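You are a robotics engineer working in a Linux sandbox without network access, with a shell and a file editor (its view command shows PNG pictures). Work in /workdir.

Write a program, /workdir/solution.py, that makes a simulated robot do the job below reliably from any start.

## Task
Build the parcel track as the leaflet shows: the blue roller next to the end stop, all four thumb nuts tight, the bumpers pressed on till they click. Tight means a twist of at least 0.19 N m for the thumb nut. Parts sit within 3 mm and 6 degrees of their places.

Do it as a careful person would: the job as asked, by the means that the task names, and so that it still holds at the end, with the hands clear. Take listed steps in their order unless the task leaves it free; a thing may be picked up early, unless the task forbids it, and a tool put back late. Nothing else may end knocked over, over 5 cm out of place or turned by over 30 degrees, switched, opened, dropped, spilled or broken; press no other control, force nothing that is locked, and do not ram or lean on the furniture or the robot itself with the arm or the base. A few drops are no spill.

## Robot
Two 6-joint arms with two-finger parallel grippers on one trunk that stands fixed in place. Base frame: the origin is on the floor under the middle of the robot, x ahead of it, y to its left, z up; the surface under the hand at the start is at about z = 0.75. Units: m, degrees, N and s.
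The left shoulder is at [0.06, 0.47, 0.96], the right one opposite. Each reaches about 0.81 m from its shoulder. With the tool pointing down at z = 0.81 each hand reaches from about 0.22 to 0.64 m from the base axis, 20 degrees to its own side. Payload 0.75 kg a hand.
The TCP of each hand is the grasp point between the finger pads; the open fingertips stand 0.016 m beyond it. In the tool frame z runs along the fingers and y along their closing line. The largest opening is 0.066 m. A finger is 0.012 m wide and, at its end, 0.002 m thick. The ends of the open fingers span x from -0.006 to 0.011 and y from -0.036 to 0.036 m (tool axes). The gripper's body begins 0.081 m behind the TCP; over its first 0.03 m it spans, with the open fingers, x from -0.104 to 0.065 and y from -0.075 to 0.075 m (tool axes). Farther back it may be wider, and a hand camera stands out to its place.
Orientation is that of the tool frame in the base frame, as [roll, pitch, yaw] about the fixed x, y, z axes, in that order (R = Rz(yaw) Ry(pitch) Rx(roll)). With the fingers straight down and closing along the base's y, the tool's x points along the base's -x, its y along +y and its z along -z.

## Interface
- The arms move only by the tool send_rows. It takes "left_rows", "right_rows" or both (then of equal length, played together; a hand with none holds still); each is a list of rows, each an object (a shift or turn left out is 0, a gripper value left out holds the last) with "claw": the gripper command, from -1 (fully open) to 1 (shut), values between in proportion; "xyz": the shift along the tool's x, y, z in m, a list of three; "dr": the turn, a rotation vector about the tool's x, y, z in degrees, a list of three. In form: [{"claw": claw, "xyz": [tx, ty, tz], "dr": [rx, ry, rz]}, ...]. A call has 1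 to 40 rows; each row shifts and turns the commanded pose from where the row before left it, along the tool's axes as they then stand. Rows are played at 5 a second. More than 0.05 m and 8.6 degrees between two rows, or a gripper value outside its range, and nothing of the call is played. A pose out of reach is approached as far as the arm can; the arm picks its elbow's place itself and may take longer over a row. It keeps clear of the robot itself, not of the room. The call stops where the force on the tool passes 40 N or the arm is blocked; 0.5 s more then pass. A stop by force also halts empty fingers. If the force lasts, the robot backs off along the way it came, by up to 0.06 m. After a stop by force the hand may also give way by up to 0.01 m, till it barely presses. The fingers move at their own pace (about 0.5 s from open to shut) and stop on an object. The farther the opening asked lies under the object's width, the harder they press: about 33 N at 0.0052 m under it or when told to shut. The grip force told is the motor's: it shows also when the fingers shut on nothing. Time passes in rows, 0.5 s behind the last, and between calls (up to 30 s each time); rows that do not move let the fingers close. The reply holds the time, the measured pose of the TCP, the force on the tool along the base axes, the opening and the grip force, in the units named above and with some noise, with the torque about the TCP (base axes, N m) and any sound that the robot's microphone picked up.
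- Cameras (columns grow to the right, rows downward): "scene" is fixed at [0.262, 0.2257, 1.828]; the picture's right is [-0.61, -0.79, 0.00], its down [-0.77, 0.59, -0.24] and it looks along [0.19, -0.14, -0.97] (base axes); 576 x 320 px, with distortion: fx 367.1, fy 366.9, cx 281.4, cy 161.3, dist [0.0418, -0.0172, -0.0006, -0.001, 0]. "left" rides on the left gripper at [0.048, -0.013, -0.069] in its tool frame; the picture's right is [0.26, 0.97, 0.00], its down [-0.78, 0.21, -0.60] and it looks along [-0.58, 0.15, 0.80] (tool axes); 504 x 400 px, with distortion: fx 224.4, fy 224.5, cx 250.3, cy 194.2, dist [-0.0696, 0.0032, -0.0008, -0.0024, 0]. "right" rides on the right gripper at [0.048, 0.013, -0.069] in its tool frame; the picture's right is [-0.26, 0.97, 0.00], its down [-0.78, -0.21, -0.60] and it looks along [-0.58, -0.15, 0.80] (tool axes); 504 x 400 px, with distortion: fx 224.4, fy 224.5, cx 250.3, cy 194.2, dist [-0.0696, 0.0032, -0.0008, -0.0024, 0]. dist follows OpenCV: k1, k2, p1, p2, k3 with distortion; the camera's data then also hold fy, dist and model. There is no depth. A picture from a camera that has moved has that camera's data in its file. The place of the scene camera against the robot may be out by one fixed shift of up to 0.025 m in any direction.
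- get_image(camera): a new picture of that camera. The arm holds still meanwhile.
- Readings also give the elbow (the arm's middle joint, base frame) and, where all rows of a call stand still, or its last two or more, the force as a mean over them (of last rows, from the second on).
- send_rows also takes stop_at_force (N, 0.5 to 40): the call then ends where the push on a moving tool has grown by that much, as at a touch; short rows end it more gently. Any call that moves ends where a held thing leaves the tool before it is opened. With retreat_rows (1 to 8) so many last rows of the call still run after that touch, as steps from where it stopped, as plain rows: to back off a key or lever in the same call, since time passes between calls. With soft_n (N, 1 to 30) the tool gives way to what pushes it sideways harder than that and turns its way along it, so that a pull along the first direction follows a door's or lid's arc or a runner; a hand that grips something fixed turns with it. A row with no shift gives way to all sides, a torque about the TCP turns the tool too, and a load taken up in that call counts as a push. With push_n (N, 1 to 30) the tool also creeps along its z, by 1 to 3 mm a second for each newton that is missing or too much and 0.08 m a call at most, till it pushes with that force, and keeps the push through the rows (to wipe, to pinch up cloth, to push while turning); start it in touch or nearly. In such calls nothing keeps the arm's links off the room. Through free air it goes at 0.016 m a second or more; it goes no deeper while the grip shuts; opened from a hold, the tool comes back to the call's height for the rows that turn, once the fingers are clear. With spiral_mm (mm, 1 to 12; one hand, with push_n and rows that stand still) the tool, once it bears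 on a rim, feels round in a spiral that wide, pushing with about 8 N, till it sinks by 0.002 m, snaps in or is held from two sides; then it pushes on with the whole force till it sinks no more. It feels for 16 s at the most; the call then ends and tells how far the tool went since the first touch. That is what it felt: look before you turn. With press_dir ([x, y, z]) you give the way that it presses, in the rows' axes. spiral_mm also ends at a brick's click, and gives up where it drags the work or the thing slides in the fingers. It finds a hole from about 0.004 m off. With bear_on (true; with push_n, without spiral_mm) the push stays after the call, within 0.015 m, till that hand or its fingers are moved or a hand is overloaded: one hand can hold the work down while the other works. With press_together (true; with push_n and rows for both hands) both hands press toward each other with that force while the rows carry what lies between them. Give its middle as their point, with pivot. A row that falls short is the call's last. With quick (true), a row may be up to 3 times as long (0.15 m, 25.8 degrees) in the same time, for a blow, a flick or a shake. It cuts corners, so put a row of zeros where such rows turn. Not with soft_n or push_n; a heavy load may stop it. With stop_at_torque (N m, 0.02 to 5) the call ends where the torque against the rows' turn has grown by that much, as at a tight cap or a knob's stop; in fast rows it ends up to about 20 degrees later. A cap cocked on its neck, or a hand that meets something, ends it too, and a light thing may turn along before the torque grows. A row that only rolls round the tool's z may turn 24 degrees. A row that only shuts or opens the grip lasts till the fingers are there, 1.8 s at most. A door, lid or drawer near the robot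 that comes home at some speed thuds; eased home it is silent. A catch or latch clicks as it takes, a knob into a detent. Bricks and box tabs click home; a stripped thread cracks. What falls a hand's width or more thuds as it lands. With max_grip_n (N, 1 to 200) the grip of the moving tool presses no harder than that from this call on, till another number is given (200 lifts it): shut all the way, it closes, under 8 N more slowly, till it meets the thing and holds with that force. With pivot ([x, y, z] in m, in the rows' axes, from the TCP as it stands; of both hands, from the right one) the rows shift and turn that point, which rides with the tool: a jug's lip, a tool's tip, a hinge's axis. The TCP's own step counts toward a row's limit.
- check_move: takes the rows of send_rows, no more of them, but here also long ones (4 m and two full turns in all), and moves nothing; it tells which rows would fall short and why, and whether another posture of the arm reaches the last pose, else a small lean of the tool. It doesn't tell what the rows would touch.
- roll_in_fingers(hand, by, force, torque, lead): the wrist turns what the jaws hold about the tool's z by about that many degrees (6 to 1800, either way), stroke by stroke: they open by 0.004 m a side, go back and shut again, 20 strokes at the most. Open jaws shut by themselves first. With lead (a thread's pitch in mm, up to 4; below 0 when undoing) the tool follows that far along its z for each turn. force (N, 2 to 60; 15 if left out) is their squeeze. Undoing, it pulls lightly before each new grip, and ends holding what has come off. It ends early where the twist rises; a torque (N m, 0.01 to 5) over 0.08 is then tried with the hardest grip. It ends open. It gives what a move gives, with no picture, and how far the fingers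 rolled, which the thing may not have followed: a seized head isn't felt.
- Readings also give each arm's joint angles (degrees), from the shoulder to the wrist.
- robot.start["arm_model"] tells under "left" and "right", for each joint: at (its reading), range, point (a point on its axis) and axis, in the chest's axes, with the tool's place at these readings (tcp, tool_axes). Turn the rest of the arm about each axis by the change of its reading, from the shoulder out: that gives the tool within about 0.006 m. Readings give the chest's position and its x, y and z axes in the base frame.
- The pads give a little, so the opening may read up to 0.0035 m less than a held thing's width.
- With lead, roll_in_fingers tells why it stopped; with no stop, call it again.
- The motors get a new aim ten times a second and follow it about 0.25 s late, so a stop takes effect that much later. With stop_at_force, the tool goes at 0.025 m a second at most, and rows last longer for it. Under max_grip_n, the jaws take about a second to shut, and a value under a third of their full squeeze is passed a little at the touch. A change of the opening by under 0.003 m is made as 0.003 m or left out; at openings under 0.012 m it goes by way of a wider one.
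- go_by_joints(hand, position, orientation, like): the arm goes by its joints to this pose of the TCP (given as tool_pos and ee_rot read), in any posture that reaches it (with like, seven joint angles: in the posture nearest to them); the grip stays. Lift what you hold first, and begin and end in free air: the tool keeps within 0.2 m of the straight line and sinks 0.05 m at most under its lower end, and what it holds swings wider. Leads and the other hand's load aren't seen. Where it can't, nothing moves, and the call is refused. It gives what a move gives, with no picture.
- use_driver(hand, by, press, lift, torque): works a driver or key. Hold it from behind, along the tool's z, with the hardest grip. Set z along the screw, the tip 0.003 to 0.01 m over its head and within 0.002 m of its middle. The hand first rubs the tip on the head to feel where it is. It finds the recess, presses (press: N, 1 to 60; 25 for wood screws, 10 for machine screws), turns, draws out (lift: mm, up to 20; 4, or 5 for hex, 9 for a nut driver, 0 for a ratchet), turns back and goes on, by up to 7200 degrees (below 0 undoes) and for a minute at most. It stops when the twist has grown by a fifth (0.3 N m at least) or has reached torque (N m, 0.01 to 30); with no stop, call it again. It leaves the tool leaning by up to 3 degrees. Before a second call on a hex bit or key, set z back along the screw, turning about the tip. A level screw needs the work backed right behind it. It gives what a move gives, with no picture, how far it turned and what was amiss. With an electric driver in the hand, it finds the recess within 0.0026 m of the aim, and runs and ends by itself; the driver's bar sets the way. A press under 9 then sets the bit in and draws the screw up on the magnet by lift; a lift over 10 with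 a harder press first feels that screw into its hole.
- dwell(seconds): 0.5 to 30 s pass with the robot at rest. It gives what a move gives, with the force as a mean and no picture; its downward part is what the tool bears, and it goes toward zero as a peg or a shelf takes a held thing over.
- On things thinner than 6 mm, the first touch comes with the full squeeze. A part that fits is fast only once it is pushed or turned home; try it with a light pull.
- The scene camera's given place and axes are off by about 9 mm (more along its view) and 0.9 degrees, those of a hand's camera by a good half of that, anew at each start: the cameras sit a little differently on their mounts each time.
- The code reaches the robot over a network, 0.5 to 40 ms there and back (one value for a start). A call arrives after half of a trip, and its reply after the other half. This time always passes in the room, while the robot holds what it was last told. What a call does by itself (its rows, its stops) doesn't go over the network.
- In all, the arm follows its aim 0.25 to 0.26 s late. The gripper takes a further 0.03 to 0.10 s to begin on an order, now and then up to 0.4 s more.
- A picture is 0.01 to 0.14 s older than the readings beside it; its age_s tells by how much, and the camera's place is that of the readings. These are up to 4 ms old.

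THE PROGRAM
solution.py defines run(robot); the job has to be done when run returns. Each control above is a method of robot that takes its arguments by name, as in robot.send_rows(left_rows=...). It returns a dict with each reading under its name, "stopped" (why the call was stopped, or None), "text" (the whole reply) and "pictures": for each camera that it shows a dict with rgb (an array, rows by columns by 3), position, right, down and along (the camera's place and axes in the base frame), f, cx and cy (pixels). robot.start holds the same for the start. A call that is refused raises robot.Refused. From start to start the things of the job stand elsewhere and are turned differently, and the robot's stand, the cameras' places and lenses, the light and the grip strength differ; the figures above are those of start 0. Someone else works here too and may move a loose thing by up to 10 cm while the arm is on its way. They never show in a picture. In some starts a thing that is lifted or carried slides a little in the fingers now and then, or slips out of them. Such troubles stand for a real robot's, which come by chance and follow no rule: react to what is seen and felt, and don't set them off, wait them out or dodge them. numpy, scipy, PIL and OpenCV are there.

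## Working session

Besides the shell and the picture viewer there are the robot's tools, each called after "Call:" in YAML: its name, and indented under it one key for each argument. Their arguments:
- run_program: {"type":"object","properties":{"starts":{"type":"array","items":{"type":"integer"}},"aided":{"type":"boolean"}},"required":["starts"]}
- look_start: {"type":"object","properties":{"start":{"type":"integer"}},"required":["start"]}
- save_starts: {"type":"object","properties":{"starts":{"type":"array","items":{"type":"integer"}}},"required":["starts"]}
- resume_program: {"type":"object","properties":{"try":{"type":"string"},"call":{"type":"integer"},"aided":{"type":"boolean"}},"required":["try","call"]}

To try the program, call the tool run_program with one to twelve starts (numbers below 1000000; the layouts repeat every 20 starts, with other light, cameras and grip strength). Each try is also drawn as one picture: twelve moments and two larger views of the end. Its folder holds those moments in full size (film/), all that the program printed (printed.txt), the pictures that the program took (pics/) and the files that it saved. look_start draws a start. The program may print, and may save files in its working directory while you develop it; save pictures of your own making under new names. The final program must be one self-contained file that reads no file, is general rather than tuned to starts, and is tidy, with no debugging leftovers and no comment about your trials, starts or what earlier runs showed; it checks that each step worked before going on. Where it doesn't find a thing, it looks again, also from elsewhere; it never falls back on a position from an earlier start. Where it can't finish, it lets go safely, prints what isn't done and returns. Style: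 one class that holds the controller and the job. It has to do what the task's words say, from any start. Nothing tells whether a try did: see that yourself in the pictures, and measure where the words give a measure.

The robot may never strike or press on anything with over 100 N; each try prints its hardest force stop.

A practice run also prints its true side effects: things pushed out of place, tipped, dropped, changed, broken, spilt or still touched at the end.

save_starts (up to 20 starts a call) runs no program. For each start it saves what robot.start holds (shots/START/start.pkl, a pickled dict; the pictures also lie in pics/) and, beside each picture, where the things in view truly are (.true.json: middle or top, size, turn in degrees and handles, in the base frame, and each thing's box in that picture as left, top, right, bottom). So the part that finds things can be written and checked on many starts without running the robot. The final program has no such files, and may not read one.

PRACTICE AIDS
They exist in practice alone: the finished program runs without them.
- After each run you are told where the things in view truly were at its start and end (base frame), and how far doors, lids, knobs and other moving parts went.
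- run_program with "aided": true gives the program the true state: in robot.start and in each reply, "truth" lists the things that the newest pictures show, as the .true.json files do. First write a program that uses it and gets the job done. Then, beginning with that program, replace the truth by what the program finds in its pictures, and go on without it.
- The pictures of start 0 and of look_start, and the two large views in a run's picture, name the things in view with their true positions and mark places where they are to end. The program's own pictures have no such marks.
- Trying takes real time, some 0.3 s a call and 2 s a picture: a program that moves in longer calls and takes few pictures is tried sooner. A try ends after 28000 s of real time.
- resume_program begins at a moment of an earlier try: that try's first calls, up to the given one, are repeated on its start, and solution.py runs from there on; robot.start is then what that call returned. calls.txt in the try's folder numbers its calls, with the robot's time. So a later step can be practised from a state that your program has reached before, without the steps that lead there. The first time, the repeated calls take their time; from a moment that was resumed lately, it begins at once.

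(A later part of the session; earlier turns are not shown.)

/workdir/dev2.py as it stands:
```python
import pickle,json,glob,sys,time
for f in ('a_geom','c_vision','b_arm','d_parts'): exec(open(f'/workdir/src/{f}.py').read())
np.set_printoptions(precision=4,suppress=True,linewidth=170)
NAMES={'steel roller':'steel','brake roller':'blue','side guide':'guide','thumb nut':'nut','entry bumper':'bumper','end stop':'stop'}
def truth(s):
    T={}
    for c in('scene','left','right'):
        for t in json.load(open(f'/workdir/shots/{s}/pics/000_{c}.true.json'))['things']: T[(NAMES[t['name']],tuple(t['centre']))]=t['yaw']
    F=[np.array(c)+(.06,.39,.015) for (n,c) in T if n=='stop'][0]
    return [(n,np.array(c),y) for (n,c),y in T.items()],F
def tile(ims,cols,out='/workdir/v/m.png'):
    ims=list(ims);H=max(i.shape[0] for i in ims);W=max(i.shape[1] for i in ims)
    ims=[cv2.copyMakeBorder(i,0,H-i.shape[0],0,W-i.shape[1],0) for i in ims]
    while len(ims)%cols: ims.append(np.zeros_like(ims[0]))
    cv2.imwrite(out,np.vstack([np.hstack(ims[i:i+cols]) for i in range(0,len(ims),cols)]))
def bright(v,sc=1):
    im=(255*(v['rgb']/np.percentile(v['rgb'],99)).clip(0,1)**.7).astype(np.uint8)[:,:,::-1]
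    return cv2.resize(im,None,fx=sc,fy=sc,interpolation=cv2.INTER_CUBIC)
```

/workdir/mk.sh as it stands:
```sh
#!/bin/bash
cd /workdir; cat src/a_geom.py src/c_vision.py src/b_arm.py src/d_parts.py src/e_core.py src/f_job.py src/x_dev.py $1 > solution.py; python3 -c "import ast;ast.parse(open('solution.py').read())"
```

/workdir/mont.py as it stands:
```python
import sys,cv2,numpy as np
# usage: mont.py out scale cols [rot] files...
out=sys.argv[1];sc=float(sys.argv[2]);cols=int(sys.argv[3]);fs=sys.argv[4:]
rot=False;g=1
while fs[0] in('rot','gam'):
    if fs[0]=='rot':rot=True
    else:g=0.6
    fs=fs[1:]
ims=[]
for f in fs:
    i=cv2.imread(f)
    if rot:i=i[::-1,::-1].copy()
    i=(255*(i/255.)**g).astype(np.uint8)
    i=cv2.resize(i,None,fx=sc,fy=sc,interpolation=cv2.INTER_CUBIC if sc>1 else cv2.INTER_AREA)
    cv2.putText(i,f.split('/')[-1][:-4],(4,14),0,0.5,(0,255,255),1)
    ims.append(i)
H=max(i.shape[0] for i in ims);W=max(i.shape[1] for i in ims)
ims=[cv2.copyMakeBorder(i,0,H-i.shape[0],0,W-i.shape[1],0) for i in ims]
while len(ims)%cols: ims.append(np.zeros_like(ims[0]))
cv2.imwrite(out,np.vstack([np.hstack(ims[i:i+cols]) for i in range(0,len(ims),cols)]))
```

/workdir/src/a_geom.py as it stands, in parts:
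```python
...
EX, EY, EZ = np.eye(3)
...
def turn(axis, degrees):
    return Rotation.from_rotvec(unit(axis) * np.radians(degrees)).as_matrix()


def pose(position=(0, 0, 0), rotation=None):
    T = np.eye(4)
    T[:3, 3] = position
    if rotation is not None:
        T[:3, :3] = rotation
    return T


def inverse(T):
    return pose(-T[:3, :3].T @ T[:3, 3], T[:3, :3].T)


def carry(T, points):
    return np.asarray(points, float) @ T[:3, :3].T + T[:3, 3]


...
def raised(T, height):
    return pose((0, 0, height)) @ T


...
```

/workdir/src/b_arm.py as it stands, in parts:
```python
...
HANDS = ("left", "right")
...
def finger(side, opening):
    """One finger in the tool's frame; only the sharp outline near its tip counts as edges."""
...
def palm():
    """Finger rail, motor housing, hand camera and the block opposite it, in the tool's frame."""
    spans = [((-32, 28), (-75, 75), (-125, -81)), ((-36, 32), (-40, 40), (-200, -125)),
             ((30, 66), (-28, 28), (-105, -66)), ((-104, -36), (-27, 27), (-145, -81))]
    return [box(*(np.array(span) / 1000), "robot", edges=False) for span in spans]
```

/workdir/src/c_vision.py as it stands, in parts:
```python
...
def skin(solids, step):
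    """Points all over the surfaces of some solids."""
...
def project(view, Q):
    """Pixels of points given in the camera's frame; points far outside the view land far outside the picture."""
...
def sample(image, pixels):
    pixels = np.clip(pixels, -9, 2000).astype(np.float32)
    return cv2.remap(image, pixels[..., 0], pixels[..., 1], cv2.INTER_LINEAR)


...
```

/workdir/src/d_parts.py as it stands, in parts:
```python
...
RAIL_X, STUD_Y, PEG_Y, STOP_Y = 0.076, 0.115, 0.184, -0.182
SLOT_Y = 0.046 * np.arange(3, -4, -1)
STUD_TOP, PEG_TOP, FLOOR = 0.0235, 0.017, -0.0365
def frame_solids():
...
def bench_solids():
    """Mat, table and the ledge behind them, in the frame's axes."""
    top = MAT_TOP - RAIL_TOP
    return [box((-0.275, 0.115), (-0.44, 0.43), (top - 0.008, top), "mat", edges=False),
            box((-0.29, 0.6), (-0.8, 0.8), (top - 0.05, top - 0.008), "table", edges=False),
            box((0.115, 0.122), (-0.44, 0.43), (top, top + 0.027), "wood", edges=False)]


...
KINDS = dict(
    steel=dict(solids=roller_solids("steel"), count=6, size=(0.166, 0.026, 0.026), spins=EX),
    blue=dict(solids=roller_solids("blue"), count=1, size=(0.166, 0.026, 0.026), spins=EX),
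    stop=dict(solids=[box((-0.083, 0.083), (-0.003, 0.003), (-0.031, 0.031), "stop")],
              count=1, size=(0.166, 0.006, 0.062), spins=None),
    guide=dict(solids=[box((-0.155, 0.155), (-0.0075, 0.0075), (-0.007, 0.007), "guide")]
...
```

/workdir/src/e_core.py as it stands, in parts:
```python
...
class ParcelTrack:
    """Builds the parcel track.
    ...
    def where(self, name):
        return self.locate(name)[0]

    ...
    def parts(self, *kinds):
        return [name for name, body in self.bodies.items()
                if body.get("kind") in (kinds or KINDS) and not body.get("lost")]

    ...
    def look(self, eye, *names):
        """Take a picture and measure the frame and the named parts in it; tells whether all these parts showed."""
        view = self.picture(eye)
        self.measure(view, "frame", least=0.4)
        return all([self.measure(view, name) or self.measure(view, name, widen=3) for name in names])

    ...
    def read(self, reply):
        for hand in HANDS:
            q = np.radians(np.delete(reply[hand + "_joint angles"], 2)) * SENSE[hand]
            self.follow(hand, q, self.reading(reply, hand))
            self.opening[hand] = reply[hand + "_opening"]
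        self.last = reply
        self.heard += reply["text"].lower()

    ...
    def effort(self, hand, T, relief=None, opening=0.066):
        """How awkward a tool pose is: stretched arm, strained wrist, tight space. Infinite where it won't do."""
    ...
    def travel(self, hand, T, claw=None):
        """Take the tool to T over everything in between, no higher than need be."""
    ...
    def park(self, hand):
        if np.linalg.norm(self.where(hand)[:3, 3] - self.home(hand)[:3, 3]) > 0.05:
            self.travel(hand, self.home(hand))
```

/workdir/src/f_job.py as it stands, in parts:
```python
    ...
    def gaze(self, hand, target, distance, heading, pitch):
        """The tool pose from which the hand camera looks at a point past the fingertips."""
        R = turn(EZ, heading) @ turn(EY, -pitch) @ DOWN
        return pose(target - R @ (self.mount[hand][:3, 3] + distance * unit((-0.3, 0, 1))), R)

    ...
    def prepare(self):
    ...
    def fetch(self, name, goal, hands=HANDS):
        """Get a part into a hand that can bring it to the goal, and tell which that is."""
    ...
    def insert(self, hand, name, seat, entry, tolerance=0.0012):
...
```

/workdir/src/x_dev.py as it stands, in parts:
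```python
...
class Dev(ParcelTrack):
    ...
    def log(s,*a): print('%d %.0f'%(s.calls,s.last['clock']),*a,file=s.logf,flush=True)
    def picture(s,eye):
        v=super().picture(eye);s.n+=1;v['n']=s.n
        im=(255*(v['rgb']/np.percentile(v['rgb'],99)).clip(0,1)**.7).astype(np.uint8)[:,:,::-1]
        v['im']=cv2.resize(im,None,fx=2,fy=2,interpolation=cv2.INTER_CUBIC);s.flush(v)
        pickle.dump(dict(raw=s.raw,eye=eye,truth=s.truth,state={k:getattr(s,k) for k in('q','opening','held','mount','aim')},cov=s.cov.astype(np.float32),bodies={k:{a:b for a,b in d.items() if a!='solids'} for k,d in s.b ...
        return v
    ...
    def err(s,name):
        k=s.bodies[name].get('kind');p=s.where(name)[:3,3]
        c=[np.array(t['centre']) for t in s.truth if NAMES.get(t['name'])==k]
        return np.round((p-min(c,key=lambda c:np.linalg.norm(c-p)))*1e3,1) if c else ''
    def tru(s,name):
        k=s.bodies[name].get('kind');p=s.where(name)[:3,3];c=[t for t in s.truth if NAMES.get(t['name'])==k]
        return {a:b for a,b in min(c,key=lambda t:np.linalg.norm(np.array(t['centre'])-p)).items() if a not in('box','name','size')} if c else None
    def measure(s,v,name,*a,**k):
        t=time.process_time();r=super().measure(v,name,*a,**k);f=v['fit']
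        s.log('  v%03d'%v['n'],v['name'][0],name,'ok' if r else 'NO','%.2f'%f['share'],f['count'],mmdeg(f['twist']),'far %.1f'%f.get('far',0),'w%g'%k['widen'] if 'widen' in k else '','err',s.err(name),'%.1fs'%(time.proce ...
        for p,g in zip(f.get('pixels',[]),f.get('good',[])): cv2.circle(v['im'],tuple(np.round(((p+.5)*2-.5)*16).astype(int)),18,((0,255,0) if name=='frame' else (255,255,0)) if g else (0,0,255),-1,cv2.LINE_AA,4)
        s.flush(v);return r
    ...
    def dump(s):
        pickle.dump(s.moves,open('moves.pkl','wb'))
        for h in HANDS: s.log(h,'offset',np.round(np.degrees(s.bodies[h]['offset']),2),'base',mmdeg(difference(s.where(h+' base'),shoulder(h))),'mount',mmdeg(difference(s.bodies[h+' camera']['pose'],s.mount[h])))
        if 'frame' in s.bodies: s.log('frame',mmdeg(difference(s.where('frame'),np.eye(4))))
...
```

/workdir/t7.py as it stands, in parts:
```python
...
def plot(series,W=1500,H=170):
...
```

View /workdir/start0/pics/000_scene.png

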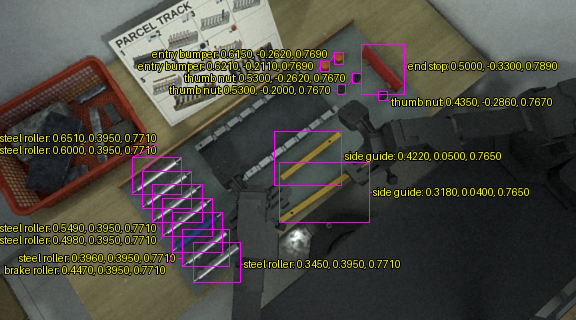

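```bash
cd /workdir && cat > e4.py <<'E'
def experiment(s):
    s.prepare();s.dump()
    for n in s.parts(): s.log(n,np.round(s.where(n)[:3,3],3),s.err(n))
    F=s.where('frame')
    rs=sorted(s.parts('steel'),key=lambda n:s.where(n)[0,3])
    for tg,d,hd,p in (((.09,.25,-.03),.17,-80,30),((.09,.3,-.03),.2,0,30),((.1,.3,-.03),.25,-30,20)):
        T=s.gaze('left',carry(F,tg),d,hd,p)
        while s.effort('left',T)>5: T=pose((-.01,0,0))@T
        s.travel('left',T);s.look('left',rs[-1],rs[-2])
    seat=lambda i:pose((0,SLOT_Y[i],-0.009))
    def do(n,se,entry,up=0):
        h=s.fetch(n,F@raised(se,up));s.insert(h,n,raised(se,up),entry-up);s.log('TRUTH',s.tru(n))
    do(rs[0],seat(2),.013);do(rs[1],seat(5),.013);do(rs[-2],seat(1),.013)
    do(s.parts('stop')[0],pose((0,STOP_Y,FLOOR+0.031)),.037)
    gs=sorted(s.parts('guide'),key=lambda n:-s.where(n)[0,3])
    do(gs[0],pose((RAIL_X,0,.007),turn(EZ,90)),STUD_TOP,.014)
    do(gs[1],pose((-RAIL_X,0,.007),turn(EZ,90)),STUD_TOP,.004)
    for h in HANDS: s.park(h)
    s.picture('scene')
E
./mk.sh e4.py && (time python3 fake.py 7) 2>&1 | tail -5; (time python3 fake.py 11) 2>&1 | tail -5; grep -v drive /tmp/fk/log.txt | grep -E "plan|fetch|hand_over|Error" | tail -70
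```

```text
7.284777641296387 0.0 200.79999999999788 86

real	0m8.564s
user	0m7.655s
sys	0m0.517s
8.96987795829773 0.0 242.99999999999588 102

real	0m9.665s
user	0m8.989s
sys	0m0.453s
5 14 > fetch steel 2
5 14 > plan left steel 2
5 14   plan 3.4 grasp [-26.   0.   9.] tool z [-0.   -0.5  -0.87] q [ -8.  25. 123. -51.  39. 124.]
5 14 > plan right steel 2
17 39 > fetch steel 4
17 39 > plan left steel 4
17 39 > plan right steel 4
17 39 > plan left steel 4
17 39   plan 1.2 grasp [-25.   0.   9.] tool z [-0.   -0.34 -0.94] q [-12.  29. 110. -31.  41. 101.]
17 39 > plan right steel 4
17 39   plan 1.0 grasp [-25.   0.   9.] tool z [ 0.34  0.07 -0.94] q [ 35.  54.  56. -10.  53.  41.]
17 39 > plan right steel 4
17 39 > plan left steel 4
22 51 > hand_over left right steel 4
44 101 > fetch steel 3
44 101 > plan left steel 3
44 101   plan 2.6 grasp [-26.   0.   9.] tool z [ 0.06 -0.5  -0.86] q [ -5.  63.  45. -32.  69.  97.]
44 101 > plan right steel 3
56 133 > fetch stop 1
56 133 > plan left stop 1
56 133 > plan right stop 1
56 133   plan 0.3 grasp [ 1.  0. 29.] tool z [ 0.17  0.   -0.98] q [ 5. 32. 92. -1. 46.  6.]
68 161 > fetch guide 1
68 161 > plan left guide 1
68 161 > plan right guide 1
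68 161 > plan left guide 1
68 161   plan 2.2 grasp [-28.   0.  13.] tool z [ 0.   -0.5  -0.87] q [-44.  60.  52. -28.  51.  61.]
68 161 > plan right guide 1
68 161 > plan right guide 1
68 161   plan 4.2 grasp [-45.   6.   6.] tool z [ 0.64  0.34 -0.69] q [ 33.  63.  41.  -7.  29. -61.]
68 161 > plan right guide 1
68 161   plan 1.8 grasp [-26.   0.  13.] tool z [-0.    0.34 -0.94] q [ 38.  49.  71.  21.  50. -64.]
68 161 > plan left guide 1
68 161 > plan left guide 1
74 180 > hand_over left right guide 1
90 216 > fetch guide 2
90 216 > plan left guide 2
90 216   plan 4.9 grasp [-30.   0.  12.] tool z [-0.09 -0.64 -0.77] q [-45.  47.  82. -56.  39.  95.]
90 216 > plan right guide 2
90 216   plan 2.4 grasp [-26.   0.  13.] tool z [ 0.05  0.34 -0.94] q [ 47.  39.  91.  20.  35. -49.]
```

Call:
run_program:
  starts: [7,11]
  aided: true

```text
start 7: the program ran to its end; ended at 110 s after 45 calls; force stops 0; side effects: none; picture: runs/006_start7/film.png
truly, at the start (base frame, m): steel roller middle [0.449, 0.295, 0.771], turned 0.0 degrees; steel roller middle [0.245, 0.295, 0.771], turned 0.0 degrees; steel roller middle [0.5, 0.295, 0.771], turned 0.0 degrees; steel roller middle [0.296, 0.295, 0.771], turned 0.0 degrees; steel roller middle [0.551, 0.295, 0.771], turned 0.0 degrees; steel roller middle [0.398, 0.295, 0.771], turned 0.0 degrees; brake roller middle [0.347, 0.295, 0.771], turned 0.0 degrees; end stop middle [0.4, -0.43, 0.789], turned -90.0 degrees; side guide middle [0.322, -0.05, 0.765], turned -90.0 degrees; side guide middle [0.234, -0.07, 0.765], turned -83.0 degrees; entry bumper middle [0.515, -0.3, 0.769], turned -90.0 degrees; thumb nut middle [0.43, -0.3, 0.767], turned -90.0 degrees; thumb nut middle [0.432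, -0.385, 0.767], turned 170.0 degrees; entry bumper middle [0.515, -0.362, 0.769], turned -90.0 degrees; thumb nut middle [0.355, -0.3, 0.767], turned -90.0 degrees; thumb nut middle [0.321, -0.382, 0.767], turned 34.0 degrees
truly, at the end (base frame, m): steel roller middle [0.449, 0.295, 0.771], turned 0.0 degrees; steel roller middle [0.245, 0.295, 0.771], turned 0.0 degrees; steel roller middle [0.5, 0.295, 0.771], turned 0.0 degrees; steel roller middle [0.296, 0.295, 0.771], turned 0.0 degrees; steel roller middle [0.551, 0.295, 0.771], turned 0.0 degrees; steel roller middle [0.398, 0.295, 0.771], turned 0.0 degrees; brake roller middle [0.347, 0.295, 0.771], turned 0.0 degrees; end stop middle [0.4, -0.43, 0.789], turned -90.0 degrees; side guide middle [0.322, -0.05, 0.765], turned -90.0 degrees; side guide middle [0.234, -0.07, 0.765], turned -83.0 degrees; entry bumper middle [0.515, -0.3, 0.769], turned -90.0 degrees; thumb nut middle [0.43, -0.3, 0.767], turned -90.0 degrees; thumb nut middle [0.432, -0.385, 0.767], turned 170.0 degrees; entry bumper middle [0.515, -0.362, 0.769], turned -90.0 degrees; thumb nut middle [0.355, -0.3, 0.767], turned -90.0 degrees; thumb nut middle [0.321, -0.382, 0.767], turned 34.0 degrees

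    ~~^^^^^^^^^^^^^^^^^^^^
  File "solution.py", line 1356, in do
    h=s.fetch(n,F@raised(se,up));s.insert(h,n,raised(se,up),entry-up);s.log('TRUTH',s.tru(n))
  File "solution.py", line 1331, in f
    s.log('>',n,*[x for x in a if isinstance(x,(str,float,int))]);r=getattr(ParcelTrack,n)(s,*a,**k)
                                                                    ~~~~~~~~~~~~~~~~~~~~~~^^^^^^^^^^
  File "solution.py", line 1219, in fetch
    self.pick(picker, name, *first[1:])
    ~~~~~~~~~^^^^^^^^^^^^^^^^^^^^^^^^^^
  File "solution.py", line 1331, in f
    s.log('>',n,*[x for x in a if isinstance(x,(str,float,int))]);r=getattr(ParcelTrack,n)(s,*a,**k)
                                                                    ~~~~~~~~~~~~~~~~~~~~~~^^^^^^^^^^
  File "solution.py", line 1155, in pick
    raise RuntimeError(f"{name} is not where it was")
RuntimeError: steel 4 is not where it was

start 11: the program ran to its end; ended at 103 s after 44 calls; force stops 0; side effects: none; picture: runs/006_start11/film.png
truly, at the start (base frame, m): steel roller middle [0.599, 0.295, 0.771], turned 0.0 degrees; steel roller middle [0.395, 0.295, 0.771], turned 0.0 degrees; steel roller middle [0.65, 0.295, 0.771], turned 0.0 degrees; steel roller middle [0.446, 0.295, 0.771], turned 0.0 degrees; steel roller middle [0.701, 0.295, 0.771], turned 0.0 degrees; steel roller middle [0.548, 0.295, 0.771], turned 0.0 degrees; brake roller middle [0.497, 0.295, 0.771], turned 0.0 degrees; end stop middle [0.55, -0.43, 0.789], turned -90.0 degrees; side guide middle [0.472, -0.05, 0.765], turned -90.0 degrees; side guide middle [0.388, -0.034, 0.765], turned -98.0 degrees; entry bumper middle [0.665, -0.3, 0.769], turned -90.0 degrees; thumb nut middle [0.58, -0.3, 0.767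], turned -90.0 degrees; thumb nut middle [0.58, -0.362, 0.767], turned -90.0 degrees; entry bumper middle [0.665, -0.362, 0.769], turned -90.0 degrees; thumb nut middle [0.505, -0.3, 0.767], turned -90.0 degrees; thumb nut middle [0.401, -0.332, 0.767], turned -12.0 degrees
truly, at the end (base frame, m): steel roller middle [0.599, 0.295, 0.771], turned 0.0 degrees; steel roller middle [0.395, 0.295, 0.771], turned 0.0 degrees; steel roller middle [0.65, 0.295, 0.771], turned 0.0 degrees; steel roller middle [0.446, 0.295, 0.771], turned 0.0 degrees; steel roller middle [0.701, 0.295, 0.771], turned 0.0 degrees; steel roller middle [0.548, 0.295, 0.771], turned 0.0 degrees; brake roller middle [0.497, 0.295, 0.771], turned 0.0 degrees; end stop middle [0.55, -0.43, 0.789], turned -90.0 degrees; side guide middle [0.472, -0.05, 0.765], turned -90.0 degrees; side guide middle [0.388, -0.034, 0.765], turned -98.0 degrees; entry bumper middle [0.665, -0.3, 0.769], turned -90.0 degrees; thumb nut middle [0.58, -0.3, 0.767], turned -90.0 degrees; thumb nut middle [0.58, -0.362, 0.767], turned -90.0 degrees; entry bumper middle [0.665, -0.362, 0.769], turned -90.0 degrees; thumb nut middle [0.505, -0.3, 0.767], turned -90.0 degrees; thumb nut middle [0.401, -0.332, 0.767], turned -12.0 degrees

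    ~~^^^^^^^^^^^^^^^^^^^^
  File "solution.py", line 1356, in do
    h=s.fetch(n,F@raised(se,up));s.insert(h,n,raised(se,up),entry-up);s.log('TRUTH',s.tru(n))
  File "solution.py", line 1331, in f
    s.log('>',n,*[x for x in a if isinstance(x,(str,float,int))]);r=getattr(ParcelTrack,n)(s,*a,**k)
                                                                    ~~~~~~~~~~~~~~~~~~~~~~^^^^^^^^^^
  File "solution.py", line 1219, in fetch
    self.pick(picker, name, *first[1:])
    ~~~~~~~~~^^^^^^^^^^^^^^^^^^^^^^^^^^
  File "solution.py", line 1331, in f
    s.log('>',n,*[x for x in a if isinstance(x,(str,float,int))]);r=getattr(ParcelTrack,n)(s,*a,**k)
                                                                    ~~~~~~~~~~~~~~~~~~~~~~^^^^^^^^^^
  File "solution.py", line 1155, in pick
    raise RuntimeError(f"{name} is not where it was")
RuntimeError: steel 3 is not where it was
```

```bash
cd /workdir && cut -c1-190 runs/006_start7/log.txt | head -120
```

```text
2 4 > find_fingers left
2 4 > jaws left 0.066
3 6     op 0.066 0.0 F [4.6, 1.1, 0.7] [-0.01, 0.19, 0.0] at [0.3016 0.56   0.9504]
4 6   v001 l left ok 1.00 143 [4.0 1.1 -9.5|0.2 0.5 -0.5] far 3.0  err [-396.2   67.8  189.2] 0.3s
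4 6 > jaws left 0.04
5 7     op 0.04 0.1 F [4.7, 1.8, 0.9] [-0.1, 0.15, 0.01] at [0.3014 0.5599 0.9508]
6 7   v002 l left ok 1.00 138 [0.1 0.0 0.2|0.0 0.0 0.0] far 1.0  err [-396.4   67.8  189.7] 0.0s
6 7 > jaws left 0.066
7 9     op 0.066 0.0 F [4.2, 1.3, 0.6] [-0.02, 0.19, -0.03] at [0.3014 0.5597 0.9506]
7 9 > find_fingers right
7 9 > jaws right 0.066
8 10     op 0.066 0.0 F [4.6, -2.0, 1.1] [0.08, 0.09, 0.01] at [ 0.3012 -0.5596  0.9498]
9 10   v003 r right ok 0.99 141 [2.0 -1.2 -7.1|0.0 0.1 -0.2] far 1.7  err  0.2s
9 10 > jaws right 0.04
10 12     op 0.04 0.1 F [5.1, -2.4, 0.8] [0.04, 0.25, 0.01] at [ 0.3015 -0.5598  0.9502]
11 12   v004 r right ok 0.99 137 [0.1 0.0 0.1|-0.1 -0.0 -0.1] far 0.6  err  0.0s
11 12 > jaws right 0.066
12 13     op 0.066 0.1 F [5.1, -1.8, -0.3] [-0.03, -0.12, -0.02] at [ 0.3014 -0.5598  0.9501]
12 13 > find_frame
13 13   v005 s frame ok 0.67 329 [6.5 -4.8 -15.3|0.0 0.0 0.5] far 1.4  err  0.5s
13 13 > learn_arm right
13 13 > travel right
14 20     drive r 23 [-1.5 -0.0 0.2|-0.2 0.2 -0.0] [ 0.16 -0.01 -0.05 -0.02  0.34  0.13] [ 1  1 -1 -1  1  1] F [-5.1, -6.6, -2.3]
15 20   v006 r frame ok 0.70 489 [19.6 -6.9 0.3|-2.1 -2.5 -5.7] far 3.7  err  0.6s
15 20 > travel right
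16 24     drive r 11 [-0.7 -1.0 -5.8|-0.1 0.3 -0.1] [-0.09  0.28  0.7   0.13 -0.72 -0.08] [-1  1  1  1 -1 -1] F [1.4, 0.2, 2.4]
17 24   v007 r frame ok 0.58 327 [1.0 1.9 -0.0|-0.1 -0.2 0.1] far 1.1  err  0.3s
17 24 > travel right
18 29     drive r 19 [1.3 0.8 2.4|0.4 -0.2 -0.1] [-0.1  -0.16 -0.25  0.06  0.02 -0.01] [ 1 -1  1 -1 -1  1] F [4.5, 7.8, -2.9]
19 29   v008 r frame ok 0.69 350 [2.4 2.5 3.6|0.6 -0.0 0.1] far 2.2  err  0.4s
19 29 > travel right
20 34     drive r 15 [0.8 0.6 0.2|0.1 -0.1 -0.3] [ 0.01  0.2  -0.14 -0.31  0.21  0.52] [ 1 -1  1 -1 -1  1] F [0.6, 5.1, -1.0]
21 34   v009 r frame ok 0.59 270 [1.8 0.5 0.6|0.1 -0.2 -0.1] far 1.2  err  0.4s
21 34 > travel right
22 39     drive r 21 [1.5 1.7 2.5|0.2 -0.5 0.4] [ 0.11 -0.12 -0.32  0.02 -0.03 -0.3 ] [-1  1 -1  1  1 -1] F [-6.5, -2.4, -0.6]
23 39   v010 r frame ok 0.74 458 [-2.9 3.4 -3.0|-0.6 0.6 0.1] far 4.8  err  0.5s
23 39 > park right
23 39 > travel right
24 46     drive r 26 [-0.8 -0.2 0.8|-0.0 -0.0 0.2] [-0.1  -0.24  0.05 -0.01  0.13 -0.31] [-1 -1  1 -1  1  1] F [6.4, -1.3, -0.9]
24 46 > learn_arm left
24 46 > travel left
25 52     drive l 27 [-0.1 -0.3 -0.5|0.4 0.2 0.0] [-0.04  0.46 -0.7   0.04  0.66  0.  ] [-1  1 -1  1  1 -1] F [-4.7, 9.0, -2.9]
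26 52   v011 l frame ok 0.70 493 [4.8 -9.2 1.3|2.4 -2.3 -4.5] far 2.6  err  0.6s
26 52 > travel left
27 56     drive l 12 [-0.5 0.2 -3.0|-0.1 0.2 -0.2] [ 0.07  0.06  0.47 -0.25 -0.45  0.35] [ 1  1  1 -1 -1  1] F [-0.9, 2.5, 1.7]
28 56   v012 l frame ok 0.70 443 [-0.5 1.6 -0.2|0.4 -0.0 -0.1] far 1.1  err  0.4s
28 56 > travel left
29 61     drive l 18 [-1.2 0.2 1.0|-0.1 0.1 0.1] [-0.09 -0.21  0.09 -0.16  0.14 -0.09] [-1 -1  1  1 -1 -1] F [3.9, -9.0, -2.6]
30 61   v013 l frame ok 0.74 410 [-0.2 0.5 -1.7|0.5 0.7 0.2] far 2.7  err  0.4s
30 61 > travel left
31 66     drive l 15 [-0.7 -1.2 -1.3|-0.0 0.2 -0.2] [-0.03  0.29 -0.12  0.22 -0.25 -0.23] [-1 -1  1  1 -1 -1] F [1.7, -6.0, -2.5]
32 66   v014 l frame ok 0.63 267 [-5.2 -2.3 -2.5|0.2 0.4 -0.4] far 2.0  err  0.5s
32 66 > travel left
33 71     drive l 19 [0.7 0.4 1.6|0.1 -0.3 -0.1] [-0.01 -0.19 -0.07  0.33  0.01 -0.07] [ 1  1 -1 -1  1  1] F [-2.3, 2.7, 2.1]
34 71   v015 l frame ok 0.68 399 [-3.1 0.3 -2.4|0.3 0.2 -0.3] far 1.3  err  0.4s
34 71 > park left
34 71 > travel left
35 78     drive l 26 [-0.9 -0.1 1.1|0.2 -0.3 -0.0] [-0.   -0.48  0.22  0.07 -0.08  0.01] [ 1 -1  1  1  1 -1] F [5.5, 1.9, -0.3]
36 78 > spot
36 78   v016 s stop 1 ok 0.70 57 [7.8 -10.0 1.3|-0.2 0.0 -0.0] far 1.8  err [-0.6  5.3  0. ] 0.1s
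36 78   v016 s guide 1 ok 0.90 119 [1.5 0.7 0.4|0.0 0.1 -0.1] far 0.3  err [2.3 3.4 0. ] 0.2s
36 78   v016 s guide 2 ok 0.94 139 [1.6 -2.2 -1.5|0.0 -0.2 2.1] far 0.8  err [ 2.2  3.4 -0. ] 0.2s
36 78   v016 s blue 1 ok 0.90 65 [-1.0 -1.5 0.0|-0.0 0.0 -0.2] far 0.3  err [2.1 3.6 0. ] 0.1s
36 78   v016 s bumper 1 ok 1.00 30 [0.9 0.3 0.0|-0.0 -0.0 0.0] far 0.1  err [-0.7  6.3  0. ] 0.1s
36 78   v016 s bumper 2 ok 1.00 26 [1.2 0.8 -0.0|-0.0 -0.0 0.0] far 0.2  err [-0.4  6.3  0. ] 0.1s
36 78   v016 s nut 1 ok 0.79 26 [-0.8 2.9 -0.2|0.0 -0.0 -0.0] far 0.4  err [ 0.4  4.6 -0. ] 0.1s
36 78   v016 s nut 2 ok 0.74 26 [-0.1 2.4 -0.2|0.0 -0.0 0.0] far 0.3  err [ 0.   4.6 -0. ] 0.1s
36 78   v016 s nut 3 ok 0.79 27 [0.6 1.6 -0.1|0.0 -0.0 0.0] far 0.2  err [ 0.3  3.8 -0. ] 0.1s
36 78   v016 s nut 4 NO 0.14 5 [3.9 0.2 0.1|0.0 -0.0 -0.0] far 0.5  err [ -2.7 587.3   0. ] 0.1s
36 78   v016 s steel 1 NO 0.14 10 [-2.8 -3.1 0.1|-0.0 0.0 0.2] far 0.6  err [ -20.5 -612.5    0. ] 0.1s
36 78   v016 s steel 2 NO 0.13 9 [5.8 -4.1 0.1|-0.0 0.0 0.8] far 1.0  err [  26.5 -577.5    0. ] 0.1s
36 78   v016 s steel 3 NO 0.09 7 [-6.6 3.7 0.0|0.0 -0.0 -2.3] far 1.2  err [  20.  -572.5    0. ] 0.1s
36 78   v016 s steel 4 NO 0.10 7 [-4.4 2.1 -0.0|0.0 -0.0 -1.2] far 0.7  err [  15. -645.    0.] 0.1s
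36 78   v016 s steel 5 ok 0.38 27 [5.9 2.7 0.1|0.0 -0.0 0.1] far 0.9  err [   9.5 -612.5    0. ] 0.1s
36 78   v016 s steel 6 NO 0.06 4 [-0.4 0.5 -0.0|0.0 0.0 0.5] far 0.2  err [  19.5 -642.5    0. ] 0.1s
36 78 left offset [ 1.1  -0.66  0.89 -2.82 -0.61 -3.66  0.   -0.   -0.   -0.01 -0.01 -0.  ] base [-0.4 2.9 -2.0|-0.1 -0.1 0.0] mount [5.0 0.3 -8.9|0.5 -0.8 -0.4]
36 78 right offset [-0.87  0.29 -0.14  3.99 -0.69 -6.11 -0.01 -0.01  0.01 -0.    0.   -0.02] base [-0.7 -2.8 2.1|0.2 -0.0 -0.0] mount [2.8 0.2 -7.0|-0.1 -0.3 -0.3]
36 78 frame [461.7 -37.1 804.0|0.0 0.0 -0.2]
36 78 stop 1 [ 0.399 -0.426  0.789] [-1.5  4.3  0. ]
36 78 guide 1 [ 0.324 -0.047  0.765] [1.7 3.  0. ]
36 78 guide 2 [ 0.236 -0.067  0.765] [ 1.9  3.  -0. ]
36 78 blue 1 [0.349 0.298 0.771] [2.  3.1 0. ]
36 78 bumper 1 [ 0.514 -0.295  0.769] [-1.1  5.5  0. ]
36 78 bumper 2 [ 0.514 -0.356  0.769] [-0.8  5.5  0. ]
36 78 nut 1 [ 0.321 -0.378  0.767] [-0.1  4.1 -0. ]
36 78 nut 2 [ 0.432 -0.381  0.767] [-0.4  4.2 -0. ]
36 78 nut 3 [ 0.355 -0.296  0.767] [-0.1  3.6 -0. ]
36 78 nut 4 [0.427 0.287 0.767] [ -2.7 587.3   0. ]
36 78 steel 1 [ 0.377 -0.317  0.771] [ -20.5 -612.5    0. ]
36 78 steel 2 [ 0.322 -0.282  0.771] [  26.5 -577.5    0. ]
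36 78 steel 3 [ 0.265 -0.277  0.771] [  20.  -572.5    0. ]
36 78 steel 4 [ 0.26  -0.35   0.771] [  15. -645.    0.]
36 78 steel 5 [ 0.561 -0.318  0.771] [   9.5 -612.5    0. ]
36 78 steel 6 [ 0.417 -0.347  0.771] [  19.5 -642.5    0. ]
36 78 > travel left
37 90     drive l 26 [-1.6 -1.0 -0.3|-0.0 -0.1 -0.1] [-0.15 -0.26  0.55 -0.15 -0.39  0.24] [-1  1  1 -1 -1  1] F [-1.4, 0.4, 1.4]
38 90   v017 l frame ok 0.71 212 [-3.9 -0.1 -1.9|0.2 0.2 -0.2] far 1.6  err  0.3s
38 90   v017 l steel 5 NO 0.06 2 [-0.0 -0.0 0.0|-0.0 -0.0 0.0] far 0.1  err [   9.6 -612.9    0. ] 0.0s
38 90   v017 l steel 5 NO 0.06 2 [-0.1 -0.0 0.3|-0.0 -0.0 0.1] far 0.1 w3 err [   9.6 -612.9    0. ] 0.1s
38 90   v017 l steel 6 NO 0.00 0 [0.0 0.0 0.0|0.0 0.0 0.0] far 0.0  err [  19.5 -642.5    0. ] 0.0s
38 90   v017 l steel 6 NO 0.00 0 [0.0 0.0 0.0|0.0 0.0 0.0] far 0.0 w3 err [  19.5 -642.5    0. ] 0.0s
38 90 > travel left
39 96     drive l 24 [2.5 1.2 0.2|0.3 -0.0 0.5] [ 0.14  0.34 -0.58  0.24  0.54 -0.32] [-1 -1  1  1 -1 -1] F [6.0, -3.3, -2.9]
40 96   v018 l frame ok 0.78 84 [-0.8 0.5 -0.9|0.0 0.1 0.0] far 0.6  err  0.2s
40 96   v018 l steel 5 NO 0.00 0 [0.0 0.0 0.0|0.0 0.0 0.0] far 0.0  err [   9.6 -613.     0. ] 0.0s
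40 96   v018 l steel 5 NO 0.00 0 [0.0 0.0 0.0|0.0 0.0 0.0] far 0.0 w3 err [   9.6 -613.     0. ] 0.0s
40 96   v018 l steel 6 NO 0.00 0 [0.0 0.0 0.0|0.0 0.0 0.0] far 0.0  err [  19.5 -642.5    0. ] 0.0s
40 96   v018 l steel 6 NO 0.00 0 [0.0 0.0 0.0|0.0 0.0 0.0] far 0.0 w3 err [  19.5 -642.5    0. ] 0.0s
40 96 > travel left
41 100     drive l 10 [-0.3 0.6 0.4|-0.3 -0.0 0.0] [ 0.18 -0.18  0.22 -0.43 -0.15  0.37] [ 1 -1 -1 -1  1  1] F [1.9, -0.4, -3.9]
42 100   v019 l frame ok 0.77 106 [-2.1 0.4 -1.2|0.1 0.1 -0.2] far 0.6  err  0.3s
42 100   v019 l steel 5 NO 0.00 0 [0.0 0.0 0.0|0.0 0.0 0.0] far 0.0  err [   9.6 -613.     0. ] 0.0s
42 100   v019 l steel 5 NO 0.00 0 [0.0 0.0 0.0|0.0 0.0 0.0] far 0.0 w3 err [   9.6 -613.     0. ] 0.0s
42 100   v019 l steel 6 NO 0.00 0 [0.0 0.0 0.0|0.0 0.0 0.0] far 0.0  err [  19.5 -642.5    0. ] 0.0s
42 100   v019 l steel 6 NO 0.00 0 [0.0 0.0 0.0|0.0 0.0 0.0] far 0.0 w3 err [  19.5 -642.5    0. ] 0.0s
42 100 > fetch steel 4
42 100 > plan left steel 4
42 100 > plan right steel 4
42 100   plan 2.1 grasp [-22.   0.   9.] tool z [-0.12  0.07 -0.99] q [ 24.   9. 146.   8.  31. -42.]
42 100 > park left
```

```bash
cd /workdir && python3 mont.py v/m.png 0.85 1 runs/006_start7/v016.jpg runs/006_start11/v016.jpg; grep -E "v016|offset|  frame|78 frame" runs/006_start11/log.txt | cut -c1-150
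```

```text
36 77   v016 s stop 1 ok 0.88 77 [-12.6 -0.7 1.5|-0.3 0.1 9.2] far 2.9  err [ 5.4 -0.3 -0. ] 0.1s
36 77   v016 s guide 1 ok 0.98 127 [-0.0 0.8 -0.5|0.0 -0.2 0.0] far 0.3  err [ 4.8  1.5 -0. ] 0.2s
36 77   v016 s guide 2 ok 0.98 128 [0.0 -0.8 0.8|0.0 0.1 2.3] far 0.6  err [4.3 1.6 0. ] 0.2s
36 77   v016 s blue 1 ok 0.83 67 [-0.9 -2.2 0.2|0.0 0.0 0.3] far 0.3  err [4. 1. 0.] 0.1s
36 77   v016 s bumper 1 ok 1.00 29 [-1.5 -0.1 0.1|-0.0 0.0 -0.0] far 0.2  err [4.  1.5 0. ] 0.1s
36 77   v016 s bumper 2 ok 1.00 30 [-1.1 0.3 0.1|-0.0 -0.0 -0.0] far 0.2  err [4.3 1.4 0. ] 0.1s
36 77   v016 s nut 1 ok 0.81 25 [0.6 0.6 -0.0|0.0 0.0 0.0] far 0.1  err [4.7 0.9 0. ] 0.1s
36 77   v016 s nut 2 ok 0.91 30 [0.3 0.4 -0.0|0.0 -0.0 0.0] far 0.1  err [4.4 0.7 0. ] 0.1s
36 77   v016 s nut 3 ok 0.97 28 [1.0 1.3 -0.1|0.0 -0.0 0.0] far 0.2  err [ 4.  1. -0.] 0.1s
36 77   v016 s nut 4 ok 0.79 26 [-2.1 1.0 -0.2|0.0 0.0 -0.0] far 0.3  err [ 4.5  0.8 -0. ] 0.1s
36 77   v016 s steel 1 ok 0.38 30 [-0.3 -5.1 -0.6|-0.1 0.0 0.3] far 0.7  err [ 3.9  3.3 -0. ] 0.1s
36 77   v016 s steel 2 NO 0.29 22 [2.7 -3.4 -0.2|-0.0 -0.0 0.0] far 0.6  err [0.8 8.1 0. ] 0.2s
36 77   v016 s steel 3 ok 0.43 35 [0.2 -3.1 -0.2|-0.0 -0.0 0.0] far 0.4  err [ 2.9  5.2 -0. ] 0.2s
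36 77 left offset [ 0.03  0.29 -0.53  0.73 -0.12 -0.25  0.    0.   -0.    0.   -0.    0.  ] base [0.5 -0.6 0.1|-0.1 0.1 0.0] mount [-6.2 1.5 5.4|-0.2 
36 77 right offset [-0.31  0.33 -0.21  0.77 -0.85 -2.39 -0.    0.   -0.    0.   -0.   -0.  ] base [0.7 0.9 0.7|-0.1 -0.1 -0.0] mount [3.0 5.2 2.5|-0.1
44 103 left offset [ 0.04  0.13 -0.48  0.74 -0.1  -0.37 -0.01  0.03 -0.03  0.03 -0.09 -0.1 ] base [0.2 -0.3 0.0|0.0 0.1 -0.0] mount [-6.2 1.5 5.4|-0.2
44 103 right offset [-0.26  0.33 -0.22  0.76 -0.85 -2.42 -0.    0.   -0.    0.   -0.   -0.  ] base [0.9 0.7 0.7|-0.1 -0.1 -0.0] mount [3.0 5.2 2.5|-0.
```

View /workdir/v/m.png

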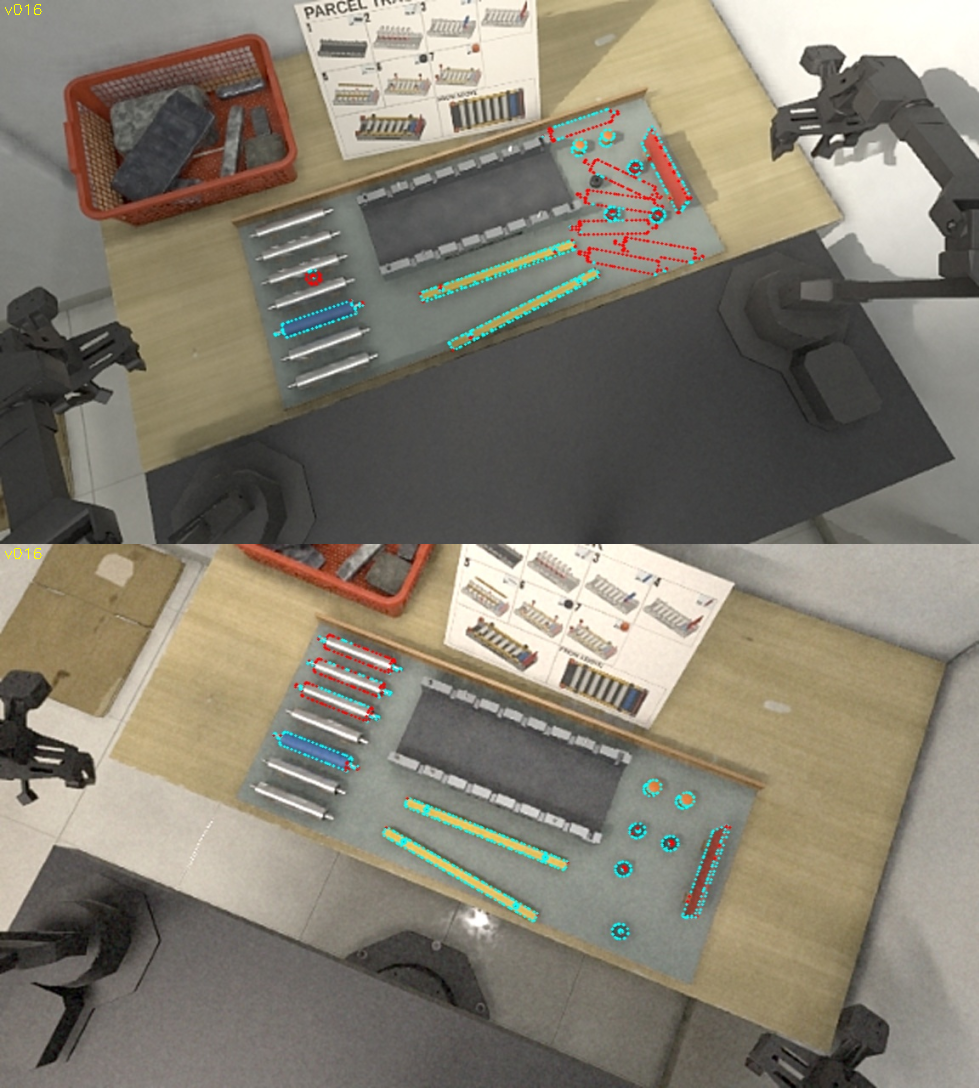

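```bash
cd /workdir && python3 mont.py v/m.png 0.6 2 runs/006_start7/v01[789].jpg runs/006_start11/v01[789].jpg; grep -E "v01[789]|v020" runs/006_start11/log.txt | cut -c1-150
```

```text
38 88   v017 l frame ok 0.57 199 [-1.2 -0.6 0.5|-0.2 -0.0 -0.1] far 0.9  err  0.4s
38 88   v017 l steel 2 ok 0.74 78 [3.9 -5.6 -0.3|0.0 0.0 0.1] far 1.0  err [ 4.5  3.  -0.1] 0.2s
38 88   v017 l steel 1 NO 0.48 36 [0.9 -0.7 0.2|-0.0 -0.0 -0.2] far 1.1  err [ 3.3  3.9 -0. ] 0.1s
38 88   v017 l steel 1 NO 0.49 34 [1.1 6.2 -0.6|0.3 0.0 0.0] far 1.4 w3 err [ 3.3  3.9 -0. ] 0.1s
40 94   v018 l frame ok 0.76 74 [0.6 0.3 0.6|-0.1 -0.0 0.1] far 0.5  err  0.2s
40 94   v018 l steel 2 ok 0.76 142 [0.6 -0.4 -0.2|0.0 -0.1 -0.1] far 0.6  err [ 4.6  2.8 -0.1] 0.2s
40 94   v018 l steel 1 ok 0.68 136 [1.1 -1.0 -0.2|0.0 -0.0 -0.3] far 1.2  err [ 4.   3.2 -0. ] 0.3s
42 98   v019 l frame ok 0.82 84 [0.5 -0.2 0.3|-0.1 -0.0 0.0] far 0.2  err  0.2s
42 98   v019 l steel 2 ok 0.65 113 [0.1 -0.2 -0.4|-0.1 0.0 -0.0] far 0.5  err [ 4.5  3.2 -0.1] 0.1s
42 98   v019 l steel 1 ok 0.70 106 [0.6 -0.2 -0.1|-0.0 -0.0 -0.1] far 1.7  err [ 4.3  3.1 -0.1] 0.1s
44 103   v020 l frame ok 0.63 217 [-1.4 -0.1 0.7|-0.1 0.0 -0.1] far 0.7  err  0.5s
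44 103   v020 l steel 3 NO 0.46 68 [0.5 0.4 0.3|0.0 -0.0 0.3] far 1.3  err [ 3.   5.2 -0. ] 0.2s
44 103   v020 l steel 3 NO 0.44 67 [0.3 0.4 1.2|-0.6 0.0 0.2] far 1.0 w3 err [ 3.   5.2 -0. ] 0.3s
```

View /workdir/v/m.png

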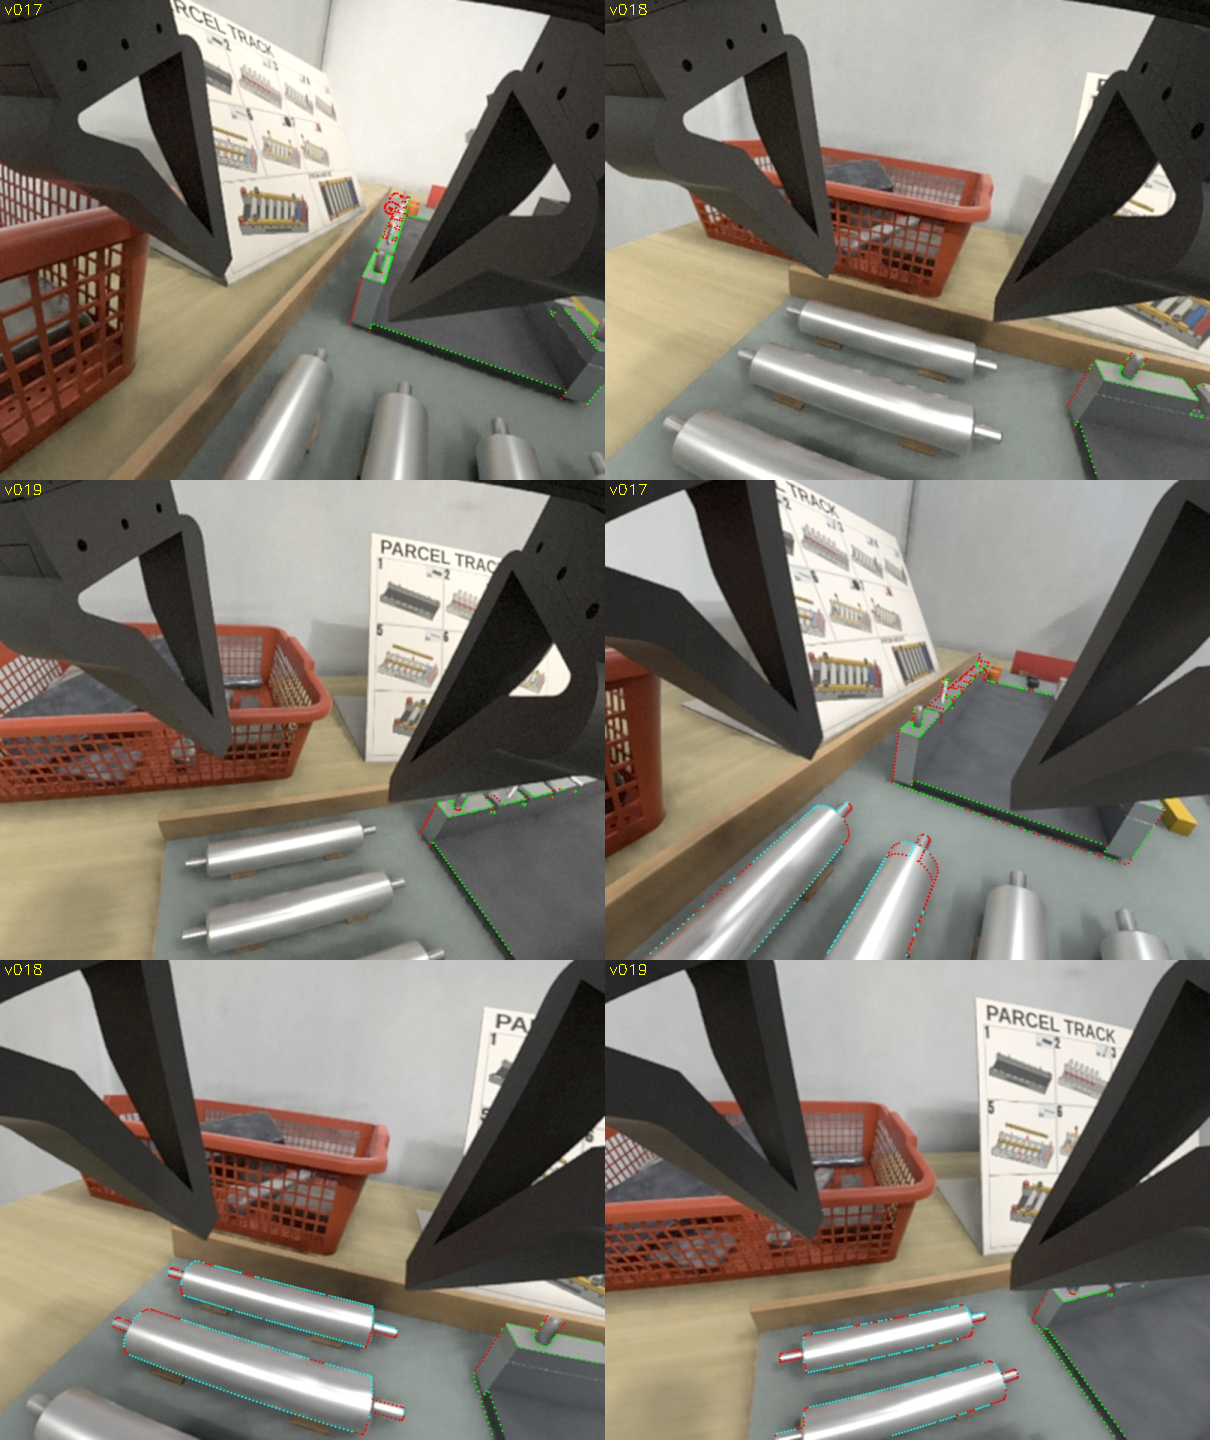

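```bash
cd /workdir && cat > dev3.py <<'E'
# rebuild the controller state of a dumped picture, offline
import pickle,json,glob,sys,time,os
src=''.join(open(f'/workdir/src/{f}.py').read() for f in ('a_geom','c_vision','b_arm','d_parts','e_core','f_job'))
for f in sorted(glob.glob('/workdir/src/g_*.py')): src+=open(f).read()
exec(src)
from dev2 import tile,bright,NAMES
np.set_printoptions(precision=4,suppress=True,linewidth=170)
def mmdeg(d): return '[%s|%s]'%(' '.join('%.1f'%(x*1e3) for x in d[:3]),' '.join('%.1f'%np.degrees(x) for x in d[3:]))
def load(f):
    d=pickle.load(open(f,'rb'));s=ParcelTrack.__new__(ParcelTrack)
    s.__dict__.update(d['state']);s.cov=d['cov'].astype(float);s.bodies=d['bodies'];s.bench=bench_solids();s.truth=d['truth']
    s.finger_skin, s.palm_skin = skin(finger(1, 0), 0.0035), skin(palm(), 0.008)
    for k,b in s.bodies.items():
        if k=='frame': b['solids']=frame_solids()
        elif 'kind' in b: b['solids']=KINDS[b['kind']]['solids']
    class R:
        def get_image(_,camera): return dict(pictures={camera:d['raw']})
    s.robot=R();v=s.picture(d['eye']);return s,v
def overlay(v,fit,im=None,sc=2):
    if im is None: im=bright(v,sc)
    for p,g in zip(fit.get('pixels',[]),fit.get('good',[])): cv2.circle(im,tuple(np.round(((p+.5)*sc-.5)*16).astype(int)),16,(255,255,0) if g else (0,0,255),-1,cv2.LINE_AA,4)
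    return im
E
cat > t20.py <<'E'
from dev3 import *
import matplotlib; matplotlib.use('Agg'); import matplotlib.pyplot as plt
fig,ax=plt.subplots(4,3,figsize=(13,11));ax=ax.ravel();k=0
for st,fx,fy in((7,.46,-.04),(11,.61,-.04)):
  for n,idx in((16,(1,5)),(17,(5,)),(18,(5,)),(19,(5,4))):
    s,v=load(f'runs/006_start{st}/v{n:03d}.pkl');s.measure(v,'frame',.3);F=s.where('frame');C=s.where(v['name'])
    for i in idx:
        c=carry(F,(-.215+.051*i,.335,-.033));a=F[:3,1]
        ys=np.linspace(-.06,.0 if n!=17 else -.03,30);P=c+np.outer(ys,a)
        side=np.cross(a,P-C[:3,3]);side/=np.linalg.norm(side,axis=1,keepdims=True)
        t=np.linspace(-.022,.022,177);Q=P[:,None]+t[None,:,None]*side[:,None]
        col=sample(v['rgb'],project(v,carry(inverse(C),Q))).mean(0)
        for j,cc in enumerate('rgb'): ax[k].plot(t*1e3,col[:,j],cc)
        ax[k].axvline(-13);ax[k].axvline(13);ax[k].set_title(f'{st} {n} {i}');k+=1
plt.tight_layout();plt.savefig('v/m.png',dpi=80)
E
python3 t20.py
```

```text
Traceback (most recent call last):
  File "/workdir/t20.py", line 2, in <module>
    import matplotlib; matplotlib.use('Agg'); import matplotlib.pyplot as plt
    ^^^^^^^^^^^^^^^^^
ModuleNotFoundError: No module named 'matplotlib'
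```

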